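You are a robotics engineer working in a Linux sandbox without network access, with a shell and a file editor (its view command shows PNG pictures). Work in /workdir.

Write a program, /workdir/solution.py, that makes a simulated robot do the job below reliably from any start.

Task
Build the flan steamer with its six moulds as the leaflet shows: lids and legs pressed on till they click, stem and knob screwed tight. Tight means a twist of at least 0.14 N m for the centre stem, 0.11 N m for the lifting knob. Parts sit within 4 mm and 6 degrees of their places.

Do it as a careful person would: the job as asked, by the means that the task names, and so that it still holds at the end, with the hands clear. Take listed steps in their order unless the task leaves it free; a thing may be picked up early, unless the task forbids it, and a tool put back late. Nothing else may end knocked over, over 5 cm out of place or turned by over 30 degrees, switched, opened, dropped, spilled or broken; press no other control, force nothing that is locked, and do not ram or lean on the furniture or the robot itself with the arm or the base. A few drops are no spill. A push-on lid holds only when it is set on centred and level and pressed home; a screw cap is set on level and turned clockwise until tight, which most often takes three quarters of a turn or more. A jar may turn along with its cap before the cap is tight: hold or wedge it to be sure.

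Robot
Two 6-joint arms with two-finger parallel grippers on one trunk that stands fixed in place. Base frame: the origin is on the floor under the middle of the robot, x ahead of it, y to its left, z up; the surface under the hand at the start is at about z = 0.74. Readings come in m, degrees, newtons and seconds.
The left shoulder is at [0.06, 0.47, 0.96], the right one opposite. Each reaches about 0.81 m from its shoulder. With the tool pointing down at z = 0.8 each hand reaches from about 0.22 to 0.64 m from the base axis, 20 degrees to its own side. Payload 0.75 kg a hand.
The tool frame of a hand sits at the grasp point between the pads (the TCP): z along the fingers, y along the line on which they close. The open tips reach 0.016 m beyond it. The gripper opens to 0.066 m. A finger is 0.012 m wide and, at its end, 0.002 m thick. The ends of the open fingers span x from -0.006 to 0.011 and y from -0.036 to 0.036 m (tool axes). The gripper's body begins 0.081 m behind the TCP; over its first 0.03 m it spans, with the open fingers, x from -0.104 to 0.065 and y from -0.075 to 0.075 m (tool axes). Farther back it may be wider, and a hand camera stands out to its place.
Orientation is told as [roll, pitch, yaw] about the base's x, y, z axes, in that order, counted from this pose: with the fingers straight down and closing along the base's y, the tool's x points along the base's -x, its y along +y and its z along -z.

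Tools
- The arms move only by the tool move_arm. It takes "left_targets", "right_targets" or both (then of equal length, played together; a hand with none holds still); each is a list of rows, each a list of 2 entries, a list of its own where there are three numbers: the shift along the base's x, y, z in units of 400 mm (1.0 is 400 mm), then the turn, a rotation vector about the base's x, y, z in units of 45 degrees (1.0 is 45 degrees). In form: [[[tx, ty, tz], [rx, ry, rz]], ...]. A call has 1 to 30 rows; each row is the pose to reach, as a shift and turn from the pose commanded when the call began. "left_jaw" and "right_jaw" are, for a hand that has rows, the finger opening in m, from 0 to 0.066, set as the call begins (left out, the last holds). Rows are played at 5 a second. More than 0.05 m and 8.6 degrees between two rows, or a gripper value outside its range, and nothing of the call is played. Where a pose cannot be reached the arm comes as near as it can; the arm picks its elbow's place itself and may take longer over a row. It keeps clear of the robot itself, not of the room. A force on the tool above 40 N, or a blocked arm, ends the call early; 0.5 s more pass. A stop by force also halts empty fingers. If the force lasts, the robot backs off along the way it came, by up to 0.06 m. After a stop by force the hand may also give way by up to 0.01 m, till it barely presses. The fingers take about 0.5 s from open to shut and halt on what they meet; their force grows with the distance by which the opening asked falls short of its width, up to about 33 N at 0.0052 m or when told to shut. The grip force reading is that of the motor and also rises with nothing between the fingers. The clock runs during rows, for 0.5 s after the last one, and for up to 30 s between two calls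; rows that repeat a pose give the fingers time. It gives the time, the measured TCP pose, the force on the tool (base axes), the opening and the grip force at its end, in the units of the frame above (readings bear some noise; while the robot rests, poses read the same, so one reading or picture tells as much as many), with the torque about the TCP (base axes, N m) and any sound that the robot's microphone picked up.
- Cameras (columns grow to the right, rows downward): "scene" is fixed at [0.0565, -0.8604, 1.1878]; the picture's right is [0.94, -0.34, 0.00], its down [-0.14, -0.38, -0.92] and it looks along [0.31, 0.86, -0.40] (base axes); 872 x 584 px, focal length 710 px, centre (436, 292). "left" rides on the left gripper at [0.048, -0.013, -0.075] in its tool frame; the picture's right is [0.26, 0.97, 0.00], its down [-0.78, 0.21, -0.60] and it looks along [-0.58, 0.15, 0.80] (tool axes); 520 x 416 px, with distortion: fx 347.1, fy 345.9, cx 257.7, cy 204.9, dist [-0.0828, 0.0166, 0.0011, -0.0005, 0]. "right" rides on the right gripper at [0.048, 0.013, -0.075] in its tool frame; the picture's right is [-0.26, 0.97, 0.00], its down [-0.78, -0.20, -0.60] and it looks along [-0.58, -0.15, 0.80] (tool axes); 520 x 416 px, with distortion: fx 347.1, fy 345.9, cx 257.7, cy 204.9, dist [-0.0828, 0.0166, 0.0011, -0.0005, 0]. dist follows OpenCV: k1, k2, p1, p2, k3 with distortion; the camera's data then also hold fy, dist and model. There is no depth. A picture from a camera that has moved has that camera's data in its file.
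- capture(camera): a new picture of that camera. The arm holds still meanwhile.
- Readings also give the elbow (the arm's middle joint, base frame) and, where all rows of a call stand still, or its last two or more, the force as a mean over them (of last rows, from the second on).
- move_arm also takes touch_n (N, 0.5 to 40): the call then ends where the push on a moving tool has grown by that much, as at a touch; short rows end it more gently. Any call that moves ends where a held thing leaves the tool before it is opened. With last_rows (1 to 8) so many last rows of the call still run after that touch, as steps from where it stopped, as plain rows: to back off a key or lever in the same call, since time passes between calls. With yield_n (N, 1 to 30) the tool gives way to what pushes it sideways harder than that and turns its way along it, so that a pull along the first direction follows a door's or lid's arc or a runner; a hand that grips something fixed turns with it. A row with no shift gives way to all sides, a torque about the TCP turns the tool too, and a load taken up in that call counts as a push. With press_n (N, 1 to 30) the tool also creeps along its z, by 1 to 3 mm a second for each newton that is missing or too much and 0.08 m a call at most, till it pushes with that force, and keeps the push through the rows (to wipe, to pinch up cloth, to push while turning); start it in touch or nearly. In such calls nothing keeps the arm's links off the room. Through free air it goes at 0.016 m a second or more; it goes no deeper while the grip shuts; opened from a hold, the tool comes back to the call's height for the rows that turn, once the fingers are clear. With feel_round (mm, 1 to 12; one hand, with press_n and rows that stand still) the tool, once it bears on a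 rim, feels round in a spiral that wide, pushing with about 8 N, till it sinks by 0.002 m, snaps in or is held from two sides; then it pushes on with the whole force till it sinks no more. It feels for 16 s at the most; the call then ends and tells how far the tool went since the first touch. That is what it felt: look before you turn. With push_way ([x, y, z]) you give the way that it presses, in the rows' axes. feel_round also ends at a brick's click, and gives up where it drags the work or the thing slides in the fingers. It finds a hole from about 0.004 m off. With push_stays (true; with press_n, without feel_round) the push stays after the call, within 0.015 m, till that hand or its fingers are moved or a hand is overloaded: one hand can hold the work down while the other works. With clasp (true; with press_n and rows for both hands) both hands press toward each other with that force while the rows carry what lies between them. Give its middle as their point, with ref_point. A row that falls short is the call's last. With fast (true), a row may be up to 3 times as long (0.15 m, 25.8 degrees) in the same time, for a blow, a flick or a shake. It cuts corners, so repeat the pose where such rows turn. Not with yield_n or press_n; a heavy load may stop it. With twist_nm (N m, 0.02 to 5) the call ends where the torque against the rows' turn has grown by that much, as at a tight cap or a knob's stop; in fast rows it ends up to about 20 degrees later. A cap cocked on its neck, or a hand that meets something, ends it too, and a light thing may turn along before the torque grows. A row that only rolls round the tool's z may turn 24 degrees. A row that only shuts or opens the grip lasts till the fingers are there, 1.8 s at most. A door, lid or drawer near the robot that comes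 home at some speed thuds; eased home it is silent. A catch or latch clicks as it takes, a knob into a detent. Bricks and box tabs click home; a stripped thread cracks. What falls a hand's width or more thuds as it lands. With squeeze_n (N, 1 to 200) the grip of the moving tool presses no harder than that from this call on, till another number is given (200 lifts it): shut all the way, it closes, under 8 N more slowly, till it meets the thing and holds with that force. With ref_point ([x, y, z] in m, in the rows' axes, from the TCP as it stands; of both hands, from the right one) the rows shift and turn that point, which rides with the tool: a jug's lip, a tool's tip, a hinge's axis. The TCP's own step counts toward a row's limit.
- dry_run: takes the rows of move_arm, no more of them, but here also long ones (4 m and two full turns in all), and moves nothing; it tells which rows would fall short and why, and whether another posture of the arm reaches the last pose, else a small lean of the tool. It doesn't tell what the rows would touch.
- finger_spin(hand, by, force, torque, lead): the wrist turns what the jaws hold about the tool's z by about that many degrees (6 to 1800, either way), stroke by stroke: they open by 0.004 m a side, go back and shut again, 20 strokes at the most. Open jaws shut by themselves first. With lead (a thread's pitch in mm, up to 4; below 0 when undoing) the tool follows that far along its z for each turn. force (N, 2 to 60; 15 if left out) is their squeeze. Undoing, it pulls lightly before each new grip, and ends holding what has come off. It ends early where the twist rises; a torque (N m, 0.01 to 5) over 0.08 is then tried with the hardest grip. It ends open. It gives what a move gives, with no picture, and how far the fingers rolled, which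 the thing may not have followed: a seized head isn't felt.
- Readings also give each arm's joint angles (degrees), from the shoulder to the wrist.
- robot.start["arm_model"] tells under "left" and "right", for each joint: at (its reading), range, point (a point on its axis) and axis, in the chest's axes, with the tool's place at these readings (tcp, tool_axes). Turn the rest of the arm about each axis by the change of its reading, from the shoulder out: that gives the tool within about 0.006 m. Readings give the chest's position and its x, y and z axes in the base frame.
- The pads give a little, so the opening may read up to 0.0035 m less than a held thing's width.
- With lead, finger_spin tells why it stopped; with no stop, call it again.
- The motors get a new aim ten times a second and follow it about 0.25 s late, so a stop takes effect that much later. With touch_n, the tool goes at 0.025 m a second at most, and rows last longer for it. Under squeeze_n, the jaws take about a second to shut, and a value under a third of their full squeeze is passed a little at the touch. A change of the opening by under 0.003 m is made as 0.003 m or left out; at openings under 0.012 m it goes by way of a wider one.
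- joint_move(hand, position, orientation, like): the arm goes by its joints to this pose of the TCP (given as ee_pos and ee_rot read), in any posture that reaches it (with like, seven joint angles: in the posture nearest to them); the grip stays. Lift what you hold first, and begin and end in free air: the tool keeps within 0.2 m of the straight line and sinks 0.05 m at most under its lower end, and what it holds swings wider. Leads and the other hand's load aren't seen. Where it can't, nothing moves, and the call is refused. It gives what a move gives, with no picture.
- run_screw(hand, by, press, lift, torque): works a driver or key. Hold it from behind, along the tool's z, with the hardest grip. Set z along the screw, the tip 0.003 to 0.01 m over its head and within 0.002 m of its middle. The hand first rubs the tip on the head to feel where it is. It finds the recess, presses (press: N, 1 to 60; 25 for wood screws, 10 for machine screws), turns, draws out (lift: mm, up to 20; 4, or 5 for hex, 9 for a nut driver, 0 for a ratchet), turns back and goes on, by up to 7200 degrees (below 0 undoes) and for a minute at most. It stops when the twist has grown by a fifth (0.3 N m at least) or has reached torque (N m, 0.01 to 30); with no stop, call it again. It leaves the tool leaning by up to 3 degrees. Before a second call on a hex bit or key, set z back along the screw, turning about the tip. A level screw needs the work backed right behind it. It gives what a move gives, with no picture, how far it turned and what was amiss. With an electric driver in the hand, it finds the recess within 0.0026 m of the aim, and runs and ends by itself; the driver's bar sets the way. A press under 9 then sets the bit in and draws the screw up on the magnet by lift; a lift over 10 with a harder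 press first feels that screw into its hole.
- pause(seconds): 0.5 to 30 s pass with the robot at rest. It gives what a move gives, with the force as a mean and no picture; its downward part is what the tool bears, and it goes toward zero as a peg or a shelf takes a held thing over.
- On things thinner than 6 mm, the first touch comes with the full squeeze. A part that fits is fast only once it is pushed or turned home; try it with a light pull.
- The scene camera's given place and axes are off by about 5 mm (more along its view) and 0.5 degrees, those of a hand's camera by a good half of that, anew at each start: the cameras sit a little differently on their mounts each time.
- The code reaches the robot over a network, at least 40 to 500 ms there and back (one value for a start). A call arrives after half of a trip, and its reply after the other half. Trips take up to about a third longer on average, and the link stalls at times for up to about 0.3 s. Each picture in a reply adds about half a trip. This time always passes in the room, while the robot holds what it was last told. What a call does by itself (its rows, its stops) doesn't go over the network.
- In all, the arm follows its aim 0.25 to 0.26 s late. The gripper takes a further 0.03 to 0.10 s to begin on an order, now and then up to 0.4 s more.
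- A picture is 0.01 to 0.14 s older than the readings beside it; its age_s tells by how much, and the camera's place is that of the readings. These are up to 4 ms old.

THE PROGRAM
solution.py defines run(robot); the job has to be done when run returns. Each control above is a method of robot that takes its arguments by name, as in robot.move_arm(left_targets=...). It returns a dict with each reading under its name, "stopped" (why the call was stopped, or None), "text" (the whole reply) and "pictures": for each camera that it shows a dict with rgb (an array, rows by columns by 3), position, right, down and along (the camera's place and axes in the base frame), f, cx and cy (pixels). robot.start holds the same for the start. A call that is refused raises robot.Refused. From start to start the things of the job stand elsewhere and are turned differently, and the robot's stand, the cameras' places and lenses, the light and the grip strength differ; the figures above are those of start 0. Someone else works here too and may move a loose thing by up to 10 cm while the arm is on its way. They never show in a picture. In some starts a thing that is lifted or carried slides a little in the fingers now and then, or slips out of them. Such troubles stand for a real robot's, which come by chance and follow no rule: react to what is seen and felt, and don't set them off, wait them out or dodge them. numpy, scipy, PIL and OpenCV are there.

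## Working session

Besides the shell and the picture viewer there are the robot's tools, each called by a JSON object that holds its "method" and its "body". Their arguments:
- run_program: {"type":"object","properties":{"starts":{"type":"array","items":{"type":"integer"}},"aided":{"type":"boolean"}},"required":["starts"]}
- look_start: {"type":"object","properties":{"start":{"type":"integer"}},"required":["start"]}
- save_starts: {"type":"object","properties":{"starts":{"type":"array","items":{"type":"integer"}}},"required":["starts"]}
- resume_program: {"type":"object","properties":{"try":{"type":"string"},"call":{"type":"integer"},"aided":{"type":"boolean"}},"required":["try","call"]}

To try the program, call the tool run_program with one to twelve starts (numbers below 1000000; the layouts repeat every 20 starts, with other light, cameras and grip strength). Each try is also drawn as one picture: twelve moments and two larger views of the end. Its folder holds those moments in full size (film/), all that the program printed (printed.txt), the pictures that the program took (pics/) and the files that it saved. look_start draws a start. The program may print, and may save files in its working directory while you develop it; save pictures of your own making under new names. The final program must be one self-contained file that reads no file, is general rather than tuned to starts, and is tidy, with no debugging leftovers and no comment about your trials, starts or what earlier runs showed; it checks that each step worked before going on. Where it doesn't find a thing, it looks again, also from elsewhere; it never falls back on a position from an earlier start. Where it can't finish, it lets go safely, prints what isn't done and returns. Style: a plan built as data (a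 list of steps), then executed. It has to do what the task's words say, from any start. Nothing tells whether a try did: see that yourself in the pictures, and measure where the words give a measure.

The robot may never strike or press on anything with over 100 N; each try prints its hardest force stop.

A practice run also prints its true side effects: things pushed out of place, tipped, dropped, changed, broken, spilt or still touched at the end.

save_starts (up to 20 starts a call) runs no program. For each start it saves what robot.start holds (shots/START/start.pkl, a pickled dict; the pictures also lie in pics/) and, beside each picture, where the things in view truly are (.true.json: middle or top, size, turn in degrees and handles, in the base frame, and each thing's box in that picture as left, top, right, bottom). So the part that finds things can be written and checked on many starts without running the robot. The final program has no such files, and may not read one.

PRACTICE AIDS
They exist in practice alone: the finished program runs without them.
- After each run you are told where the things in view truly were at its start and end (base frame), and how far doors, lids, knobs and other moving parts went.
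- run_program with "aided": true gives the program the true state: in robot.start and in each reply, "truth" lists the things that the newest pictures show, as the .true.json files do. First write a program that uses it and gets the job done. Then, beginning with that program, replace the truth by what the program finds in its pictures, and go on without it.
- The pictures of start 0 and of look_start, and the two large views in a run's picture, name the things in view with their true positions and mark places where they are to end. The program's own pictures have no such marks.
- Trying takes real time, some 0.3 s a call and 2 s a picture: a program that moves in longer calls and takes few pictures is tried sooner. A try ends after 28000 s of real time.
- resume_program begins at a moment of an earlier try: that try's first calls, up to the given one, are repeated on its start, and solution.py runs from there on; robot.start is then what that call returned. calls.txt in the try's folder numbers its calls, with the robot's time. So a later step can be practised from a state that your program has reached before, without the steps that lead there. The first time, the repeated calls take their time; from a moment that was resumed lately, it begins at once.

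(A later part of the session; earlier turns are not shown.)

```bash
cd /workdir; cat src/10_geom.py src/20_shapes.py
```

```text
"""Builds the two-tier flan steamer with both arms.

The parts are found and followed by fitting their edges to the pictures. The same fit learns how
far the arms truly are from their readings. The job itself is the list PLAN at the end.
"""
import contextlib
import itertools
from typing import NamedTuple

import cv2
import numpy as np
from scipy.spatial.transform import Rotation

MM = 1e-3
DEG = np.pi / 180
UP = np.array([0.0, 0.0, 1.0])
TABLE_Z = 0.74
TRAY_Z = 0.744


# ---------------------------------------------------------------- frames

def rot_x(a):
    c, s = np.cos(a), np.sin(a)
    return np.array([[1, 0, 0], [0, c, -s], [0, s, c]])


def rot_y(a):
    c, s = np.cos(a), np.sin(a)
    return np.array([[c, 0, s], [0, 1, 0], [-s, 0, c]])


def rot_z(a):
    c, s = np.cos(a), np.sin(a)
    return np.array([[c, -s, 0], [s, c, 0], [0, 0, 1]])


def rot_exp(vector):
    return cv2.Rodrigues(np.array(vector, float))[0]


def rot_log(matrix):
    return Rotation.from_matrix(matrix).as_rotvec()


def turn_onto(a, b):
    """The smallest rotation that takes direction a to direction b."""
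    axis = np.cross(a, b)
    return rot_exp(axis / (norm(axis) + 1e-12) * np.arctan2(norm(axis), a @ b))


def frame(p=(0, 0, 0), rotation=np.eye(3)):
    pose = np.eye(4)
    pose[:3, :3], pose[:3, 3] = rotation, p
    return pose


def inverse(pose):
    return frame(-pose[:3, 3] @ pose[:3, :3], pose[:3, :3].T)


def apply(pose, points):
    return np.asarray(points) @ pose[:3, :3].T + pose[:3, 3]


def shifted(pose, by):
    return frame(by) @ pose


def norm(v):
    return np.linalg.norm(v, axis=-1)


def wrap(angle, period=2 * np.pi):
    return (angle + period / 2) % period - period / 2


def bearing(v):
    return np.arctan2(v[1], v[0])


def tilt(pose):
    return np.arccos(np.clip(pose[2, 2], -1, 1))


def twists(pose):
    """Twists about the base origin for shifts along and turns about a frame's own axes."""
    axes = pose[:3, :3]
    return np.block([[axes, np.cross(pose[:3, 3], axes.T).T], [np.zeros((3, 3)), axes]])


def cross(a, b):
    return a[..., [1, 2, 0]] * b[..., [2, 0, 1]] - a[..., [2, 0, 1]] * b[..., [1, 2, 0]]


def small_move(x):
    return frame(x[:3], rot_exp(x[3:]))


# ---------------------------------------------------------------- arm geometry

SIDE = {"left": -1, "right": 1}
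UPPER_ARM = np.array([0.05955, 0.0, 0.3])
FOREARM = 0.3
HAND = 0.1997
FINGERS_DOWN = np.diag([-1.0, 1.0, -1.0])


def tool_axes(yaw, lean=0.0):
    """Fingers down, closing level, camera looking along yaw; lean swings the tips that way."""
    return rot_z(yaw) @ rot_y(-lean) @ FINGERS_DOWN


def forward(shoulder, q):
    """The tool's pose, and each joint's axis and a point on it."""
    waist = rot_z(q[0])
    elbow = shoulder + waist @ rot_y(q[1]) @ UPPER_ARM
    fore = waist @ rot_y(q[1] + q[2] - np.pi / 2) @ rot_x(q[3])
    wrist = elbow + fore[:, 0] * FOREARM
    hand = fore @ rot_y(q[4]) @ rot_x(q[5])
    axes = np.array([UP, waist[:, 1], waist[:, 1], fore[:, 0], fore[:, 1], hand[:, 0]])
    points = np.array([shoulder, shoulder, elbow, wrist, wrist, wrist])
    return frame(wrist + hand[:, 0] * HAND, hand @ rot_y(np.pi / 2)), axes, points


def joints_for(shoulder, pose):
    """Joint angles for a tool pose, elbow up; the arm is straight where the pose is out of reach."""
    wrist = pose[:3, 3] - pose[:3, 2] * HAND - shoulder
    upper, crook = norm(UPPER_ARM), np.arctan2(UPPER_ARM[0], UPPER_ARM[2])
    cosine = np.clip((wrist @ wrist - upper ** 2 - FOREARM ** 2) / (2 * upper * FOREARM), -1, 1)
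    bend = np.arccos(cosine)
    rise = np.arctan2(FOREARM * np.sin(bend), upper + FOREARM * cosine)
    q = [bearing(wrist), np.arctan2(norm(wrist[:2]), wrist[2]) - rise - crook, bend + crook]
    m = (rot_z(q[0]) @ rot_y(q[1] + q[2] - np.pi / 2)).T @ pose[:3, :3] @ rot_y(-np.pi / 2)
    return np.array(q + [np.arctan2(m[1, 0], -m[2, 0]), np.arccos(np.clip(m[0, 0], -1, 1)),
                         np.arctan2(m[0, 1], m[0, 2])])


# ---------------------------------------------------------------- shapes of the parts

def slices(profile):
    """Radii and heights of discs, at most 15 mm apart, that together bound a turned body."""
    found = {}
    for a, b in zip(profile, profile[1:]):
        for r, z in np.linspace(a[:2], b[:2], 2 + int(abs(b[1] - a[1]) / 15)):
            found[round(z)] = max(r, found.get(round(z), 0))
    return [(r, z) for z, r in found.items() if r > 0]


class Shape:
    """A part made of turned bodies and flat bars, given in mm with the origin under its middle.

    A body is (x, y, profile). The profile runs from the bottom up the outside and down the inside
    as (radius, height, weight); the weight says how well that corner shows as an edge.
    A bar is (bearing, from radius, to radius, half width, bottom, top). An octagon is (radius, height).
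    """

    def __init__(self, bodies, bars=(), octagons=()):
        self.octagons = MM * np.array(octagons)
        self.circles = np.array([(x * MM, y * MM, r * MM, z * MM, w)
                                 for x, y, profile in bodies for r, z, w in profile if w])
        self.bands = MM * np.array([(x, y, a[0], a[1], b[0], b[1] + 0.01 * (a[1] == b[1]))
                                    for x, y, profile in bodies for a, b in zip(profile, profile[1:])])
        self.discs = MM * np.array([(x, y, z, r) for x, y, profile in bodies for r, z in slices(profile)])
        self.bars = [(rot_z(bar[0]), *(MM * np.array(bar[1:]))) for bar in bars]
        self.radius = (norm(self.bands[:, :2]) + self.bands[:, [2, 4]].max(1)).max()
        self.height = self.bands[:, [3, 5]].max()

    def edges(self, eye, step):
        """Points, tangents and weights of the edges seen from eye, hidden ones included."""
        found = []

        def add_line(a, b, weight):
            n = max(2, int(norm(b - a) / step))
            along = (np.arange(n)[:, None] + 0.5) / n
            found.append((a + along * (b - a), np.tile((b - a) / norm(b - a), (n, 1)), np.full(n, weight)))

        for x, y, r, z, weight in self.circles:
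            n = max(10, int(2 * np.pi * r / step))
            a = np.arange(n) * 2 * np.pi / n
            found.append((np.c_[x + r * np.cos(a), y + r * np.sin(a), np.full(n, z)],
                          np.c_[-np.sin(a), np.cos(a), np.zeros(n)], np.full(n, weight)))
        for x, y, r0, z0, r1, z1 in self.bands:
            if z1 - z0 < 4 * MM:
                continue
            cosine = (r0 + (r1 - r0) * (eye[2] - z0) / (z1 - z0)) / norm(eye[:2] - (x, y))
            for sign in (-1, 1) if abs(cosine) < 0.97 else ():
                out = rot_z(bearing(eye[:2] - (x, y)) + sign * np.arccos(cosine))[:, 0]
                add_line((x, y, z0) + out * r0, (x, y, z1) + out * r1, 1.0)
        for turn, start, end, half, _, top in self.bars:
            for y in (-half, half):
                add_line(turn @ (start, y, top), turn @ (end, y, top), 1.0)
        for (r, z), k in itertools.product(self.octagons, range(8)):
            add_line(rot_z((k - 0.5) * 45 * DEG) @ (r, 0, z), rot_z((k + 0.5) * 45 * DEG) @ (r, 0, z), 1.0)
        return [np.concatenate(column) for column in zip(*found)]

    def hides(self, points, eye, skip=0.8 * MM):
        """Which of the points this part hides from eye."""
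        ray = eye - points
        ray /= norm(ray)[:, None]
        ray[np.abs(ray[:, 2]) < 1e-6, 2] = 1e-6
        x, y, r0, z0, r1, z1 = self.bands.T[:, :, None]
        t0, t1 = (z0 - points[:, 2]) / ray[:, 2], (z1 - points[:, 2]) / ray[:, 2]
        near, far = np.maximum(np.minimum(t0, t1), skip), np.maximum(t0, t1)
        slope = (r1 - r0) / (z1 - z0)
        dx, dy, r, dr = points[:, 0] - x, points[:, 1] - y, r0 + slope * (points[:, 2] - z0), slope * ray[:, 2]
        a = ray[:, 0] ** 2 + ray[:, 1] ** 2 - dr ** 2 + 1e-12
        b = dx * ray[:, 0] + dy * ray[:, 1] - r * dr
        gaps = np.array([np.hypot(dx + t * ray[:, 0], dy + t * ray[:, 1]) - (r + t * dr)
                         for t in (near, far, np.clip(-b / a, near, far))])
        hidden = ((far > near) & (gaps.min(0) < -0.02 * MM) & (gaps.max(0) > -0.02 * MM)).any(0)
        for turn, _, end, half, bottom, top in self.bars:
            for z in (bottom, top):
                t = (z - points[:, 2]) / ray[:, 2]
                hit = (points + t[:, None] * ray) @ turn
                hidden |= (t > skip) & (hit[:, 0] > 0) & (hit[:, 0] < end) & (np.abs(hit[:, 1]) < half)
        return hidden


SPOKES = [k * 120 * DEG for k in range(3)]
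PEGS = [rot_z(a) @ (68, 0, 0) for a in SPOKES]
SEATS = [rot_z(a) @ (-52, 0, 0) for a in SPOKES]


def spider(z, hub, spoke_end):
    """The base or the shelf: three seats and three spokes whose underside lies at z."""
    seat = [(0, z, 0), (26, z, 0.4), (26.1, z + 10, 1), (24, z + 10, 0), (23, z + 9, 0.4),
            (23, z + 3.6, 0.7), (0, z + 3.6, 0)]
    bodies = [(0, 0, hub)] + [(*p[:2], spoke_end) for p in PEGS] + [(*p[:2], seat) for p in SEATS]
    bars = [(a, 13, 60, 5, z, z + 3) for a in SPOKES] + [(a + np.pi, 13, 26, 5, z, z + 3) for a in SPOKES]
    return Shape(bodies, bars)


SHAPES = {
    "base": spider(10, [(0, 10, 0), (12, 10, 0), (12, 13, 0), (2.9, 13, 0.6), (2.9, 26, 0), (2, 27, 0.3), (0, 27, 0)],
                   [(0, 0, 0), (7.8, 0, 0), (7.8, 10, 0), (9, 10, 0), (9.1, 13, 1), (2.9, 13, 0.6), (2.9, 21, 0.3),
                    (2, 22, 0), (0, 22, 0)]),
    "shelf": spider(0, [(6.5, 0, 0), (11, 0, 0), (11, 3, 0.3), (11, 24, 1), (8, 24, 0), (6.5, 22.6, 0.7), (6.5, 0, 0)],
                    [(3.5, 0, 0), (9, 0, 0.5), (9, 6, 1), (5, 6, 0.4), (3.5, 4.3, 0.6), (3.5, 0, 0)]),
    "mould": Shape([(0, 0, [(0, 0, 0), (20, 0, 0), (21.7, 3, 0.4), (27, 35, 0), (27.1, 42, 1), (24.2, 42, 1),
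                            (19.2, 4.5, 0.4), (0, 4.5, 0)])]),
    "lid": Shape([(0, 0, [(0, 0, 0), (30.5, 0, 0.8), (30.5, 8, 1), (8.5, 10, 0.5), (9, 20.5, 0.6), (7.5, 22, 0),
                          (0, 22, 0)])]),
    "leg": Shape([(0, 0, [(0, 0, 0), (7, 0, 1), (7, 68, 1), (2.9, 68, 0.4), (2.9, 76, 0.3), (2, 77, 0), (0, 77, 0)])]),
    "stem": Shape([(0, 0, [(0, 0, 0), (6, 0, 1), (6, 92, 0), (11.8, 92, 1), (11.8, 144, 1), (2.8, 144, 0.4),
                           (2.8, 154, 0.3), (0, 154, 0)])]),
    "knob": Shape([(0, 0, [(0, 0, 0), (10.5, 0, 0.5), (10.5, 14.5, 0), (18.4, 14.5, 0), (18.4, 18, 0), (18.4, 21, 0),
                           (18.4, 24, 0), (0, 28, 0)])], octagons=[(20, 14.5), (20, 24)]),
}


# Corners of the near and the far finger as the right camera sees them, in mm from the pad's plane:
# the first four are its outline round the tip, the rest its mount.
FINGERS = MM * np.array([
    [(15.7, 14.3, -16.1), (9.2, 0.1, 16.6), (-1.5, 0.2, 17.2), (-20.6, 5.3, -41.4),
     (24, 8, -39), (26, 30, -40), (16, 36, -53), (-10, 30, -60), (-22, 4, -60)],
    [(15.3, -13.3, -15.3), (8.8, 0.4, 16.5), (-1.7, 0.1, 17.1), (-17.8, -3.3, -35.2),
     (20, -1, -35), (22, -32, -33), (17, -40, -42), (-10, -30, -70), (-22, -2, -70)]])
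PAD_MIDDLE = 3 * MM
TIP = 17 * MM
```

```bash
cd /workdir; cat src/30_vision.py
```

```text
# ---------------------------------------------------------------- pictures

def sample(image, uv):
    """The image's values at pixel positions of any shape; zero outside it."""
    flat = uv.reshape(-1, 2).astype(np.float32)
    count, width = len(flat), 4096 if len(flat) > 4096 else max(len(flat), 1)
    flat = np.resize(flat, (max(1, -(-count // width)), width, 2))
    values = cv2.remap(image, flat, None, cv2.INTER_LINEAR)
    return values.reshape(-1, *image.shape[2:])[:count].reshape(uv.shape[:-1] + image.shape[2:])


def picture_pose(picture):
    axes = np.c_[picture["right"], picture["down"], picture["along"]]
    return frame(picture["position"], Rotation.from_matrix(axes).as_matrix())


class View:
    """One picture, with its lens, its edge maps and the node that carries the camera."""

    def __init__(self, picture, camera, opening):
        self.camera = camera
        self.reading = picture_pose(picture) @ inverse(camera.local)
        self.rgb = np.asarray(picture["rgb"])
        self.focal = np.array([picture["f"], picture.get("fy", picture["f"])])
        self.centre = np.array([picture["cx"], picture["cy"]])
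        self.dist = np.array(picture.get("dist", np.zeros(5)))
        self.smooth = cv2.GaussianBlur(self.rgb.astype(np.float32), (0, 0), 0.7)
        levels = np.sqrt(self.smooth + 12) * 22
        gx, gy = cv2.Scharr(levels, -1, 1, 0) / 32, cv2.Scharr(levels, -1, 0, 1) / 32
        self.tensor = np.dstack([(gx * gx).sum(2), (gx * gy).sum(2), (gy * gy).sum(2)])
        self.floor = max(3.0, 1.6 * np.sqrt(np.median(self.tensor[..., 0] + self.tensor[..., 2])))
        self.inside = np.pad(np.ones(np.subtract(self.rgb.shape[:2], 6), np.float32), 3)
        self.clear, self.opening = self.inside.copy(), opening
        self.fields = {}

    def recalled(self):
        """Sets the arm's reading to the one that it had for this picture."""
        self.camera.parent.read(self.reading)
        return self

    def project(self, points, pose=None):
        pose = self.camera.pose() if pose is None else pose
        local = (points - pose[:3, 3]) @ pose[:3, :3]
        depth = np.maximum(local[..., 2], MM)
        x, y = np.clip(local[..., 0] / depth, -1.6, 1.6), np.clip(local[..., 1] / depth, -1.6, 1.6)
        k1, k2, p1, p2 = self.dist[:4]
        r2 = x * x + y * y
        radial = 1 + r2 * (k1 + r2 * k2)
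        return np.stack([x * radial + 2 * p1 * x * y + p2 * (r2 + 2 * x * x),
                         y * radial + p1 * (r2 + 2 * y * y) + 2 * p2 * x * y], -1) * self.focal + self.centre

    def shows(self, points):
        """Which points are in the picture and not behind a finger."""
        uv = self.project(points)
        between_pads = np.abs(apply(inverse(self.camera.parent.pose()), points)[:, 1]) < self.opening / 2 + 2 * MM
        return np.where(between_pads, sample(self.inside, uv), sample(self.clear, uv)) > 0.99

    def project_edges(self, points, tangents, pose=None):
        """Pixel positions and unit normals of edge points."""
        pose = self.camera.pose() if pose is None else pose
        uv = self.project(points, pose)
        along = self.project(points + 1e-4 * tangents, pose) - uv
        along /= norm(along)[..., None] + 1e-12
        return uv, np.stack([along[..., 1], -along[..., 0]], -1)

    def agreement(self, uv, normals, blur):
        """About 1 where the picture has an edge across the normal, 0 in blank or cluttered places."""
        if blur not in self.fields:
            xx, xy, yy = cv2.split(self.tensor)
            peak = cv2.dilate(xx + yy, np.ones((3, 3), np.uint8))
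            weight = self.clear * ((xx + yy) / (peak + 1e-6)) ** 2 / (peak + (1.5 * self.floor) ** 2)
            field = np.dstack([(xx - yy) * weight, 2 * xy * weight])
            self.fields[blur] = cv2.GaussianBlur(field, (0, 0), blur) * np.hypot(1, 1.5 * blur)
        values = sample(self.fields[blur], uv)
        nx, ny = normals[..., 0], normals[..., 1]
        return np.minimum(values[..., 0] * (nx * nx - ny * ny) + values[..., 1] * 2 * nx * ny, 1)

    def nearest_edges(self, uv, normals, reach):
        """For each point the offset along its normal to the best edge nearby, and how sure it is."""
        offsets = np.arange(-reach - 0.5, reach + 0.51, 0.5)
        t = sample(self.tensor, uv[:, None] + offsets[:, None] * normals[:, None])
        nx, ny = normals[:, :1], normals[:, 1:]
        across = np.maximum(t[..., 0] * nx * nx + 2 * t[..., 1] * nx * ny + t[..., 2] * ny * ny, 0)
        aligned = across > 0.75 * (t[..., 0] + t[..., 2])
        g = cv2.blur(np.sqrt(across), (3, 1))
        mid = g[:, 1:-1]
        peaks = (mid > g[:, :-2]) & (mid >= g[:, 2:]) & (mid > self.floor) & aligned[:, 1:-1]
        merit = peaks * np.minimum(mid, 5 * self.floor) * np.exp(-(offsets[1:-1] / reach) ** 2)
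        rows, best = np.arange(len(uv)), merit.argmax(1) + 1
        a, b, c = g[rows, best - 1], g[rows, best], g[rows, best + 1]
        offset = offsets[best] + np.clip(0.25 * (a - c) / np.minimum(a - 2 * b + c, -1e-6), -0.5, 0.5)
        return offset, (merit.max(1) > 0) * np.minimum(b / (3 * self.floor), 1)


# ---------------------------------------------------------------- what is known, and how well

class Belief:
    """Mean and covariance of small corrections to all poses and to the arms' readings."""

    def __init__(self):
        self.x = np.zeros(0)
        self.cov = np.zeros((0, 0))

    def add(self, sigmas):
        span = slice(len(self.x), len(self.x) + len(sigmas))
        self.x = np.r_[self.x, np.zeros(len(sigmas))]
        self.cov = np.pad(self.cov, (0, len(sigmas)))
        self.loosen(span, sigmas)
        return span

    def loosen(self, span, sigmas):
        self.cov[span, span] += np.diag(np.square(sigmas))

    def fade(self, span, keep, sigmas):
        """Keeps only this share of what is known about the span."""
        self.x[span] *= keep
        self.cov[span, :] *= keep
        self.cov[:, span] *= keep
        self.loosen(span, np.sqrt(1 - keep ** 2) * np.asarray(sigmas))

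    def snapshot(self):
        return self.x.copy(), self.cov.copy()

    def restore(self, snapshot):
        self.x, self.cov = (array.copy() for array in snapshot)

    def solve(self, prior, jacobian, residual, weight):
        """Best state for measurements linearised at the present one, and the covariance it takes off."""
        used = np.flatnonzero(np.abs(jacobian).sum(0))
        j = jacobian[:, used]
        info = j.T @ (j * weight[:, None])
        spread = self.cov[:, used]
        mix = np.linalg.inv(np.eye(len(used)) + info @ spread[used])
        pull = mix @ (j.T @ (weight * (j @ (self.x - prior)[used] - residual)))
        return prior + spread @ pull, spread @ mix @ info @ spread.T, pull @ spread[used] @ pull


def spread(across, along, tip, turn):
    """Sigmas of a pose in its own axes, from mm and degrees."""
    return np.array([across * MM, across * MM, along * MM, tip * DEG, tip * DEG, turn * DEG])


class Node:
    """A frame that stands in the room or rides on another one."""

    def __init__(self, belief, parent, local, sigmas):
        self.belief, self.parent, self.local = belief, parent, local
        self.span = belief.add(sigmas)

    def relative(self):
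        return self.local @ small_move(self.belief.x[self.span])

    def pose(self):
        return self.parent.pose() @ self.relative() if self.parent else self.relative()

    def place(self):
        return self.pose()[:3, 3]

    def jacobian(self):
        j = self.parent.jacobian() if self.parent else np.zeros((6, len(self.belief.x)))
        j[:, self.span] = twists(self.pose())
        return j

    def put(self, parent, local, sigmas):
        self.parent, self.local = parent, local
        self.belief.fade(self.span, 0.0, sigmas)

    def loosen(self, sigmas, about=None):
        """Adds doubt along and about the node's own axes, or those of another frame."""
        mix = np.eye(6) if about is None else twists(inverse(self.pose()) @ about)
        self.belief.cov[self.span, self.span] += mix * np.square(sigmas) @ mix.T


class Part(Node):
    def __init__(self, belief, kind, pose, sigmas):
        super().__init__(belief, None, pose, sigmas)
        self.kind, self.shape = kind, SHAPES[kind]

    def rides_on(self, node):
        return self is node or isinstance(self.parent, Part) and self.parent.rides_on(node)


class Tool:
    """An arm's true tool frame: the read joints plus fixed offsets, flex under weight, and play."""

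    OFFSET = DEG * np.array([1.0, 1.2, 1.8, 3.0, 2.5, 3.0])
    FLEX = DEG * np.array([0.01, 0.8, 1.0, 4.0, 5.0, 0.01])
    PLAY = DEG * np.array([0.05, 0.06, 0.08, 0.15, 0.15, 0.15])

    def __init__(self, belief, shoulder):
        self.belief, self.shoulder = belief, shoulder
        self.offset, self.flex, self.play = (belief.add(s) for s in (self.OFFSET, self.FLEX, self.PLAY))
        self.q = None

    def load(self, q, weight=0):
        """Gravity's torque on the joints, in kg m."""
        pose, axes, points = forward(self.shoulder, q)
        masses = [(0.5, points[2], 2), (0.8, points[3], 3), (0.9, apply(pose, (-0.01, 0, -0.1)), 6), (weight, pose[:3, 3], 3)]
        return sum(mass * (axes * cross(at - points, -UP)).sum(1) * (np.arange(6) < joints)
                   for mass, at, joints in masses)

    def read(self, pose):
        q = joints_for(self.shoulder, pose)
        if self.q is not None:
            self.belief.fade(self.play, np.exp(-np.abs(q - self.q).max() / (15 * DEG)), self.PLAY)
        self.q, self.torque = q, self.load(q)

    def error(self, torque):
        x = self.belief.x
        return x[self.offset] + x[self.flex] * torque + x[self.play]

    def pose(self):
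        return forward(self.shoulder, self.q + self.error(self.torque))[0]

    def jacobian(self):
        _, axes, points = forward(self.shoulder, self.q + self.error(self.torque))
        j = np.zeros((6, len(self.belief.x)))
        j[:, self.offset] = j[:, self.play] = np.c_[np.cross(points, axes), axes].T
        j[:, self.flex] = j[:, self.play] * self.torque
        return j

    def reading_for(self, pose):
        """The joint readings at which the tool truly has this pose."""
        q = joints_for(self.shoulder, pose)
        return q - self.error(self.load(q))


# ---------------------------------------------------------------- fitting edges

def outline(view, part, others=(), pixels=3.0, pose=None):
    """The part's edges that the view can see: points and tangents in its frame, and weights."""
    pose = part.pose() if pose is None else pose
    eye = view.camera.place()
    middle = apply(pose, (0, 0, part.shape.height / 2))
    step = pixels * norm(eye - middle) / view.focal[0]
    points, tangents, weights = part.shape.edges(apply(inverse(pose), eye), step)
    world = apply(pose, points)
    seen = np.flatnonzero(view.shows(world))
    for thing in [part] + [other for other in others if other is not part]:
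        into = inverse(pose if thing is part else thing.pose())
        local, local_eye = apply(into, world[seen]), apply(into, eye)
        size = np.hypot(thing.shape.radius, thing.shape.height / 2)
        ray = local_eye - local
        near = norm(np.cross(ray, local - (0, 0, thing.shape.height / 2))) < size * norm(ray)
        if near.any():
            seen = np.delete(seen, np.flatnonzero(near)[thing.shape.hides(local[near], local_eye)])
    return points[seen], tangents[seen], weights[seen]


def balanced(weights, normals):
    """Weights that sum to one and keep long straight edges from outvoting the rest."""
    weights = weights / np.sqrt((normals @ normals.T) ** 16 @ weights + 1e-3)
    return weights / weights.sum()


def edge_rows(view, node, points, tangents):
    """Pixels and normals of a node's edge points, and how each pixel moves with the state."""
    pose, camera = node.pose(), view.camera.pose()
    world = apply(pose, points)
    uv, normals = view.project_edges(world, tangents @ pose[:3, :3].T, camera)
    slope = ((view.project(world + 1e-5 * np.eye(3)[:, None], camera) - uv) * normals).sum(2).T / 1e-5
    return uv, normals, np.c_[slope, np.cross(world, slope)] @ (node.jacobian() - view.camera.jacobian())


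def refine(view, outlines, prior, reaches=(3, 2, 2, 1.5, 1.5)):
    """Moves the state till the outlines lie on edges. Gives each node's share of matched edge,
    the covariance this takes off, and how surprising the new state is."""
    belief = view.camera.belief
    for reach in reaches:
        rows, shares = [], {}
        for node, (points, tangents, weights) in outlines.items():
            uv, normals, jacobian = edge_rows(view, node, points, tangents)
            offset, sure = view.nearest_edges(uv, normals, reach)
            trust = weights * sure * min(1.0, 120 / weights.sum())
            rows.append((jacobian, -offset, trust / (1 + (2.5 * offset / reach) ** 2)))
            shares[node] = balanced(weights, normals) @ ((sure > 0) & (np.abs(offset) < 0.9))
        belief.x, gain, surprise = belief.solve(prior, *(np.concatenate(column) for column in zip(*rows)))
    return shares, gain, surprise


def best_shift(view, uv, normals, weights, reach, blur):
    """The shift of an outline in the picture, within reach, that puts most of it on edges."""
    steps = np.arange(-int(reach / blur), int(reach / blur) + 1) * blur
    shifts = np.stack(np.meshgrid(steps, steps), -1).reshape(-1, 2)
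    scores = view.agreement(uv + shifts[:, None], normals, blur) @ weights / weights.sum()
    return scores.max(), shifts[scores.argmax()]


def search(view, outlines, prior, tries):
    """Tries states drawn from the belief, each slid to where it matches best; gives the best few."""
    belief = view.camera.belief
    thin = max(1, sum(len(o[0]) for o in outlines.values()) // 130)
    rows = [(*edge_rows(view, node, o[0][::thin], o[1][::thin]), o[2][::thin]) for node, o in outlines.items()]
    uv, normals, jacobian, weights = (np.concatenate(column) for column in zip(*rows))
    used = np.flatnonzero(np.abs(jacobian).sum(0))
    values, vectors = np.linalg.eigh(belief.cov[np.ix_(used, used)])
    root = vectors * np.sqrt(np.maximum(values, 0))
    doubt = norm(jacobian[:, used] @ root).max()
    blur = 1.0 if doubt < 6 else 2.0
    dice = np.random.default_rng(0)
    found = []
    for k in range(tries if doubt > 1.5 else 1):
        draw = root @ dice.normal(size=len(used)) * (k > 0)
        slide = np.linalg.lstsq(normals, jacobian[:, used] @ draw, rcond=None)[0]
        moved = uv + normals * (jacobian[:, used] @ draw - normals @ slide)[:, None]
        score, shift = best_shift(view, moved, normals, weights, np.clip(3 * doubt, 2, 60), blur)
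        found.append((score, ((moved + shift - uv) * normals).sum(1)))
    found.sort(key=lambda entry: -entry[0])
    return [belief.solve(prior, jacobian, -offsets, weights)[0] for _, offsets in found[:4]]


def fit(view, parts, others=(), need=0.55, tries=16):
    """Fits parts that hang together to a view; see fit_outlines."""
    def outlines():
        seen = {part: outline(view, part, others) for part in parts}
        return {part: o for part, o in seen.items() if o[2].sum() > 8}

    return fit_outlines(view, outlines, need, tries)


def fit_outlines(view, outlines, need, tries):
    """Changes the belief only if the outlines match the view well enough.
    Gives the share of them that matched, or None if too little of them is in view."""
    belief = view.camera.belief
    prior = belief.x.copy()

    def total(seen, shares):
        return np.average([shares[p] for p in seen], weights=[seen[p][2].sum() for p in seen])

    seen = outlines()
    if sum(o[2].sum() for o in seen.values()) < 15:
        return None
    results = []
    for belief.x in search(view, seen, prior, tries):
        shares, _, surprise = refine(view, seen, prior, (4, 3, 2, 1.5))
        results.append((total(seen, shares) - 0.003 * surprise, belief.x))
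    belief.x = max(results, key=lambda entry: entry[0])[1]
    seen = outlines() or seen
    shares, gain, surprise = refine(view, seen, prior, (2, 1.5, 1.5))
    share = total(seen, shares) - 0.003 * max(0, surprise - 20)
    if share < need:
        belief.x = prior
    else:
        belief.cov = belief.cov - (gain + gain.T) / 2
    return share
```

```bash
cd /workdir; cat src/35_finding.py src/50_room.py src/40_arm.py
```

```text
# ---------------------------------------------------------------- finding parts on the table

GRID = 2 * MM
CELL = 20
MAP = np.stack(np.meshgrid(0.16 + GRID * np.arange(19 * CELL), -0.72 + GRID * np.arange(36 * CELL), [TRAY_Z - MM],
                           indexing="ij"), -1)[:, :, 0]
SEAT = Shape([(0, 0, [(0, 7, 0), (26, 7, 0.4), (26.1, 17, 1), (24, 17, 0), (23, 16, 0.4), (23, 10.6, 0.7), (0, 10.6, 0)])])


def evidence(view, shape, area, rest=np.eye(4)):
    """For each place of the map within area: how much of the shape's outline there lies on edges,
    and how much of it is in view. rest is how the shape lies on that place."""
    camera = view.camera.pose()
    eye = camera[:3, 3]
    result = np.zeros((2, *MAP.shape[:2]), np.float32)
    for i, j in itertools.product(range(0, MAP.shape[0], CELL), range(0, MAP.shape[1], CELL)):
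        cell = np.s_[i:i + CELL, j:j + CELL]
        middle = MAP[cell].mean((0, 1))
        scale = view.focal[0] / norm(middle - eye)
        if not area[cell].any() or scale < 550 or (middle - eye) @ camera[:3, 2] < 0.6 * norm(middle - eye):
            continue
        pose = shifted(rest, middle)
        local_eye = apply(inverse(pose), eye)
        points, tangents, weights = shape.edges(local_eye, max(4 / scale, 3 * MM))
        seen = ~shape.hides(points, local_eye)
        points = apply(pose, points[seen])
        uv, normals = view.project_edges(points, tangents[seen] @ pose[:3, :3].T, camera)
        weights = balanced(weights[seen], normals)
        slopes = (view.project(points + MM * np.eye(3)[:2, None], camera) - uv) / MM
        uv = (uv + np.tensordot((MAP[cell] - middle)[..., :2], slopes, 1)).astype(np.float32)
        blur = np.clip(round(1.5 * scale * GRID) / 2, 1.5, 3.0)
        result[(0, *cell)] = view.agreement(uv, normals, blur) @ weights
        result[(1, *cell)] = sample(view.clear, uv) @ weights
    return result


def score_map(views, shape, area, rest=np.eye(4)):
    """How well the views together show the shape at each place: about 0.6 where it is, 0.2 elsewhere."""
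    matched = seen = 0
    for view in views:
        maps = evidence(view.recalled(), shape, area, rest)
        matched, seen = matched + cv2.dilate(maps[0], np.ones((3, 3), np.uint8)), seen + maps[1]
    return area * matched / (seen + 0.3)


def spider_map(seats):
    """From the score of single seats, the best score of three round each place, and their turn."""
    seats = cv2.dilate(seats, np.ones((3, 3), np.uint8))
    turns = np.arange(-60, 60, 3) * DEG
    scores = np.array([sum(np.roll(seats, -np.round((rot_z(turn) @ seat)[:2] * MM / GRID).astype(int), (0, 1))
                           for seat in SEATS) / 3 for turn in turns])
    return scores.max(0), turns[scores.argmax(0)]


def peaks(scores, count, apart):
    """The map's best places, as (score, index), no two of them nearer than apart."""
    scores, found = cv2.GaussianBlur(scores.astype(np.float32), (0, 0), 0.8), []
    for _ in range(count):
        index = np.unravel_index(scores.argmax(), scores.shape)
        found.append((scores[index], index))
        scores[norm(MAP - MAP[index]) < apart] = 0
    return found


def table_picture(views):
    """The table's colours from above, one pixel for each place of the map."""
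    layers = []
    for view in views:
        camera = view.recalled().camera.pose()
        uv, rays = view.project(MAP), MAP - camera[:3, 3]
        seen = (sample(view.clear, uv) > 0.99) & (rays @ camera[:3, 2] > 0.6 * norm(rays))
        layers.append(np.where(seen[..., None], sample(view.smooth, uv), np.inf))
    layers = np.sort(layers, 0)
    middle = np.isfinite(layers).sum(0, keepdims=True) // 2
    return np.nan_to_num(np.take_along_axis(layers, np.minimum(middle, len(views) - 1), 0)[0], posinf=0)


def patches(mask, least_area):
    """Convex outlines of the mask's large patches, as (column, row) corners, largest first."""
    mask = cv2.morphologyEx(mask.astype(np.uint8), cv2.MORPH_OPEN, np.ones((5, 5), np.uint8))
    found = cv2.findContours(mask, cv2.RETR_EXTERNAL, cv2.CHAIN_APPROX_SIMPLE)[0]
    return [cv2.convexHull(c)[:, 0] for c in sorted(found, key=cv2.contourArea, reverse=True)
            if cv2.contourArea(c) * GRID ** 2 > least_area]


def depth_inside(outlines):
    """For each place of the map, how far inside the outlines it is; below zero outside."""
    mask = np.zeros(MAP.shape[:2], np.uint8)
    for corners in outlines:
        cv2.fillConvexPoly(mask, corners, 1)
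    return GRID * (cv2.distanceTransform(mask, cv2.DIST_L2, 5) - cv2.distanceTransform(1 - mask, cv2.DIST_L2, 5))


def on_map(layer, points):
    return sample(layer, ((points - MAP[0, 0]) / GRID)[..., 1::-1])


# ---------------------------------------------------------------- the room

COUNTS = {"base": 1, "shelf": 1, "lid": 6, "mould": 6, "stem": 1, "knob": 1, "leg": 3}
EVERYWHERE = np.ones(MAP.shape[:2], bool)


def doubt(kind, across, along, tip, turn):
    """Sigmas of a part's pose; the turn of a round part does not count."""
    return spread(across, along, tip, turn if kind in ("base", "shelf", "knob") else 0.001)


def around(point, radius):
    return norm((MAP - point)[..., :2]) < radius


class Room:
    """What has been found: the parts, the trays and the leaflet."""

    def __init__(self, belief):
        self.belief = belief
        self.lost = [Part(belief, kind, np.eye(4), np.zeros(6)) for kind, n in COUNTS.items() for _ in range(n)]
        self.base = self.lost[0]
        self.parts = []
        self.last_seen = {}
        self.in_tray = self.in_table = self.leaflet = None

    def steamer(self):
        return [part for part in self.parts if part.rides_on(self.base)]

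    def loose(self, kind):
        return [part for part in self.parts if part.kind == kind and part.parent is None]

    def forget(self, part):
        self.last_seen[part.kind] = part.place()
        part.put(None, part.pose(), np.zeros(6))
        self.parts.remove(part)
        self.lost.insert(0, part)

    def read_table(self, views):
        """Finds the blue trays, the table between them, and the foot of the white leaflet."""
        red, _, blue = cv2.split(table_picture(views) + 1)
        blueness = (blue - red) / (blue + red)
        trays = patches(blueness > 0.12, 0.025)[:2]
        if len(trays) < 2:
            raise Trouble("the two trays were not found")
        self.in_tray = depth_inside(trays)
        self.in_table = depth_inside([cv2.convexHull(np.vstack(trays))])
        table = MAP[self.in_table > 0]
        wood = np.median(blueness[(self.in_table > 0) & (self.in_tray < 0)])
        behind = (self.in_table < 0) & (MAP[..., 0] > table[:, 0].mean())
        self.leaflet = frame((table[:, 0].max() + 0.06, table[:, 1].mean(), TABLE_Z)), 0.3
        for corners in patches(behind & (blueness > wood / 2) & (red > 70), 0.01)[:1]:
            ends = MAP[tuple(cv2.approxPolyDP(corners, 5, True)[:, 0, ::-1].T)]
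            left, right = max(zip(ends, np.roll(ends, 1, 0)), key=lambda pair: pair[0][1] - pair[1][1])
            self.leaflet = frame((left + right) / 2, rot_z(bearing(left - right) - np.pi / 2)), norm(left - right) / 2

    def floor(self, point):
        """The height of what a thing stands on there, and how sure that is in mm."""
        depth = on_map(self.in_tray, point)
        return (TRAY_Z if depth > 0 else TABLE_Z), (0.3 if abs(depth) > 0.012 else 2.0)

    def columns(self, without=None):
        """The parts as upright columns: x, y, top, radius."""
        found = [np.zeros((0, 4))]
        for part in self.parts:
            if part is not without:
                pose, radii = part.pose(), part.shape.discs[:, 3]
                tops = apply(pose, part.shape.discs[:, :3]) + np.outer(radii * np.sin(tilt(pose)), UP)
                found.append(np.c_[tops, radii])
        return np.vstack(found)

    def gaps(self, without=None):
        """For each place of the map, how far it is to the nearest part."""
        free = np.ones(MAP.shape[:2], np.uint8)
        for x, y, _, radius in (self.columns(without) - (*MAP[0, 0], 0)) / GRID:
            cv2.circle(free, (round(y), round(x)), round(radius), 0, -1)
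        return GRID * cv2.distanceTransform(free, cv2.DIST_L2, 5)

    def best_spot(self, allowed, cost):
        """The pose on the table or a tray at the allowed place of least cost."""
        if not allowed.any():
            raise Trouble("there is no free place on the table")
        point = MAP[allowed][cost[allowed].argmin()]
        return frame((*point[:2], self.floor(point)[0]))

    def candidates(self, kind, views, area, count):
        if kind in ("base", "shelf"):
            wider = cv2.dilate(area.astype(np.uint8), np.ones((55, 55), np.uint8)) > 0
            scores, turns = spider_map(score_map(views, SEAT, wider))
        else:
            scores, turns = score_map(views, SHAPES[kind], area), np.zeros(area.shape)
        return [frame((*MAP[index][:2], self.floor(MAP[index])[0]), rot_z(turns[index] + more * DEG))
                for score, index in peaks(scores * area, count, 0.015) if score > 0.1
                for more in ((0, 15, 30) if kind == "knob" else (0,))]

    def try_at(self, part, pose, views, across):
        """Fits the part near a pose to the views; gives how well they bear it out."""
        part.put(None, pose, doubt(part.kind, across, self.floor(pose[:3, 3])[1], 0.1, 5))
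        shares = [fit(view.recalled(), [part], self.parts, 0.5, int(4 * across)) for view in views]
        shares = [share for share in shares if share is not None]
        return sum(shares) / (len(shares) + 0.15)

    def locate(self, kind, views, area=EVERYWHERE, across=3.0):
        """Looks in the views for the lost parts of a kind. Gives the likeliest places that it turned down."""
        lost = [part for part in self.lost if part.kind == kind]
        room = min(SHAPES[kind].radius, 0.03) - 5 * MM
        poses = self.candidates(kind, views, area & (self.gaps() > room), 2 * len(lost) + 4) if lost else []
        tried = [(1.0, pose) for pose in poses]
        for need in (0.68, 0.52):
            waiting, tried = sorted(tried, key=lambda entry: -entry[0]), []
            for share, pose in waiting:
                if not lost or on_map(self.gaps(), pose[:3, 3]) < room:
                    continue
                known = self.belief.snapshot()
                share = self.try_at(lost[0], pose, views, across) if share > need else share
                if share > need and on_map(self.gaps(), lost[0].place()) > room:
                    self.lost.remove(lost[0])
                    self.parts.append(lost.pop(0))
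                else:
                    self.belief.restore(known)
                    tried.append((share, pose))
        return [pose[:3, 3] for _, pose in tried[:3]]


# ---------------------------------------------------------------- the arms

OPEN = 0.066
HEAVY = 1.4  # load on the shoulder, in kg m, that it lifts with ease
STIFFNESS = np.array([2.4, 5.0, 5.0, 2.4, 2.4, 1.0]) / DEG


class Trouble(Exception):
    """A step did not go as planned."""


def read_pose(reply, hand):
    turn = Rotation.from_euler("xyz", reply[hand + "_ee_rot"], degrees=True).as_matrix()
    return frame(reply[hand + "_ee_pos"], turn @ FINGERS_DOWN)


def line(a, b, step, angle=7.5 * DEG):
    """Poses on the straight way from a to b, b included."""
    turn = rot_log(b[:3, :3] @ a[:3, :3].T)
    n = max(1, int(np.ceil(max(norm(b[:3, 3] - a[:3, 3]) / step, norm(turn) / angle))))
    return [frame(a[:3, 3] + k / n * (b - a)[:3, 3], rot_exp(k / n * turn) @ a[:3, :3]) for k in range(1, n + 1)]


class Arm:
    """Moves one hand to true poses, leading each joint by its friction and sag."""

    def __init__(self, robot, belief, hand):
        start = robot.start
        self.robot, self.belief, self.hand = robot, belief, hand
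        self.shoulder = np.array(start["arm_model"][hand]["point"][1]) + start["chest position"]
        self.tool = Tool(belief, self.shoulder)
        self.camera = Node(belief, self.tool, np.eye(4), spread(2.5, 3.0, 0.25, 0.25))
        self.aim = read_pose(start, hand)
        self.lead_trim = np.zeros((2, 6))
        self.load = None
        self.clicks = 0
        self.note(start)

    def note(self, reply):
        self.reading = reading = read_pose(reply, self.hand)
        self.width = reply[self.hand + "_grip_width"]
        self.push = reply[self.hand + "_force"][2]
        self.twist = -reading[:3, 2] @ reply[self.hand + "_moment"]
        self.clicks += any(row.startswith("heard") and ("snap" in row or "click" in row)
                           for row in reply["text"].splitlines())
        self.tool.read(reading)

    def pose(self):
        return self.tool.pose()

    def distance(self, point):
        return norm((point - self.shoulder)[..., :2])

    def has_dropped(self):
        return self.load is not None and self.width < 0.5 * HOLDS[self.load.kind].width * MM

    def burden(self, q, part):
        """The load on the joints with a part in the hand."""
        return self.tool.load(q, HOLDS[part.kind].weight if part else 0)

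    def lead(self, q):
        """How far the aim must be from each joint for it to move down (row 0) or up (row 1)."""
        both = self.burden(q, self.load)
        extra = both - self.tool.load(q)
        return self.lead_trim + DEG * np.array([[-0.17, -0.25 - 2.4 * both[1], -0.1 - 2.0 * both[2], -0.2, -0.15, -0.2],
                                                [0.17, -0.25 - 1.3 * extra[1], 0.1 - extra[2], 0.2, 0.25, 0.2]])

    def joint_aim(self):
        return joints_for(self.shoulder, self.aim)

    def aim_to_push(self, force):
        """The joint aim that pushes straight down with about this force from where the arm is."""
        pose, axes, points = forward(self.shoulder, self.tool.q)
        bend = force * (axes * cross(pose[:3, 3] - points, -UP)).sum(1) / STIFFNESS
        low, high = self.lead(self.tool.q)
        return self.tool.q + np.clip((low + high) / 2 + 3 * bend, low, high) + bend

    def take_aim(self):
        """Gives the arm an absolute aim where it is, so that the aim is known again."""
        pose = forward(self.shoulder, self.aim_to_push(0))[0]
        angles = Rotation.from_matrix(pose[:3, :3] @ FINGERS_DOWN).as_euler("xyz", degrees=True)
        self.aim = forward(self.shoulder, self.tool.q)[0]
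        with contextlib.suppress(self.robot.Refused):
            self.note(self.robot.joint_move(hand=self.hand, position=pose[:3, 3].tolist(), orientation=angles.tolist()))
            self.aim = pose

    def send(self, poses, **options):
        """Plays commanded poses as rows. Gives False if the robot stopped early."""
        for first in range(0, len(poses), 30):
            batch = poses[first:first + 30]
            options[self.hand + "_targets"] = [[((p - self.aim)[:3, 3] / 0.4).tolist(),
                                                (rot_log(p[:3, :3] @ self.aim[:3, :3].T) / (45 * DEG)).tolist()]
                                               for p in batch]
            reply = self.robot.move_arm(**options)
            self.note(reply)
            self.aim = batch[-1]
            if reply["stopped"] or "out of reach" in reply["text"]:
                self.take_aim()
                return False
        return True

    def play(self, aims, **options):
        poses = [self.aim]
        for aim in aims:
            poses += line(poses[-1], forward(self.shoulder, aim)[0], 0.048, 8.3 * DEG)
        return self.send(poses[1:], **options)

    def bear_down(self, force, rows=3):
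        return self.play(np.linspace(self.joint_aim(), self.aim_to_push(force), rows + 1)[1:])

    def roll(self, by, step, rest=0, **options):
        """Turns the last joint alone."""
        poses = [self.aim @ frame(rotation=rot_z(a)) for a in np.linspace(0, by, 1 + int(np.ceil(abs(by) / step)))[1:]]
        return self.send(poses + poses[-1:] * rest, **options)

    def set_jaw(self, opening, rows=2):
        self.send([self.aim] * rows, **{self.hand + "_jaw": float(min(opening, OPEN))})

    def follow(self, poses, rest=1, free=True, **options):
        """Takes the tool through true poses, one a row. In free air it learns from where it comes to rest."""
        path = [self.tool.q]
        for q in map(self.tool.reading_for, poses):
            # Under a heavy load the shoulder jams if its aim runs far ahead.
            climb = np.interp(self.burden(path[-1], self.load)[1], (1.2, 1.32, HEAVY, 1.5), (7, 2, 0.7, 0.3)) * DEG
            path += list(np.linspace(path[-1], q, 2 + int(max(0, path[-1][1] - q[1]) / climb))[1:])
        aims, bias, way = [], self.joint_aim() - self.tool.q, np.zeros(6)
        for before, q in zip(path, path[1:]):
            low, high = self.lead(q)
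            step = q - before
            moving = np.abs(step) > 0.012 * DEG
            new = np.where(moving, np.where(step > 0, high, low), np.clip(bias, low, high))
            if not aims and np.abs(new - bias).max() > 0.3 * DEG:
                aims.append(before + bias + 0.8 * (new - bias))
            way = np.where(way * step > 0, way + step, np.where(moving, step, way))
            bias = new
            aims.append(q + bias)
        done = self.play(aims + aims[-1:] * rest, **options)
        if self.has_dropped() or not done:
            raise Trouble("a part slipped out" if self.has_dropped() else "a move was stopped")
        if free:
            miss = np.clip(path[-1] - self.tool.q, -0.5 * DEG, 0.5 * DEG)
            went = (self.tool.q - path[0]) * way > 0
            self.lead_trim += 0.4 * miss * [way < -0.1 * DEG, way > 0.1 * DEG] * np.where(went, 1, 0.5)

    def go(self, pose, step=0.02, **options):
        """A straight move of the tool."""
        self.follow(line(self.pose(), pose, step), **options)

    def settle(self, pose, point, within, free=True):
        """Moves to a pose again and again till a point of the tool is this near to its place."""
        for _ in range(6):
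            miss = apply(self.pose(), point) - apply(pose, point)
            if norm(miss[:2]) < within and abs(miss[2]) < 1.5 * MM:
                return
            self.go(pose, 0.01, free=free)

    def finger_corners(self):
        spans = np.array([[[0, self.width / 2, 0]], [[0, -self.width / 2, 0]]])
        return (FINGERS + spans) * (1, SIDE[self.hand], 1)

    def picture(self):
        return self.robot.capture(camera=self.hand)["pictures"][self.hand]

    def look(self):
        """A new view from the hand's camera, without the fingers."""
        view = View(self.picture(), self.camera, self.width).recalled()
        for corners in self.finger_corners():
            outer = corners[0] + 0.6 * (corners[0] - corners[1])
            for piece in (np.vstack([corners[:4], outer, corners[-2:]]), corners[3:]):
                hull = cv2.convexHull(view.project(piece, self.camera.relative()).round().astype(np.int32))
                cv2.fillConvexPoly(view.clear, hull, 0)
                cv2.polylines(view.clear, [hull], True, 0, 9)
        return view

    def find_camera(self):
        """Learns where the camera sits from the outline of the open fingers; tells if they were seen."""
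        picture = self.picture()
        self.camera.local = inverse(self.reading) @ picture_pose(picture)
        points, tangents = [], []
        for corners in self.finger_corners():
            for a, b, n in zip(corners, corners[1:], (30, 6, 40)):
                points.append(a + np.linspace(0.1, 0.9, n)[:, None] * (b - a))
                tangents.append(np.tile((b - a) / norm(b - a), (n, 1)))
        lines = np.vstack(points), np.vstack(tangents), np.ones(152)
        return fit_outlines(View(picture, self.camera, self.width), lambda: {self.tool: lines}, 0.8, 40) > 0.8
```

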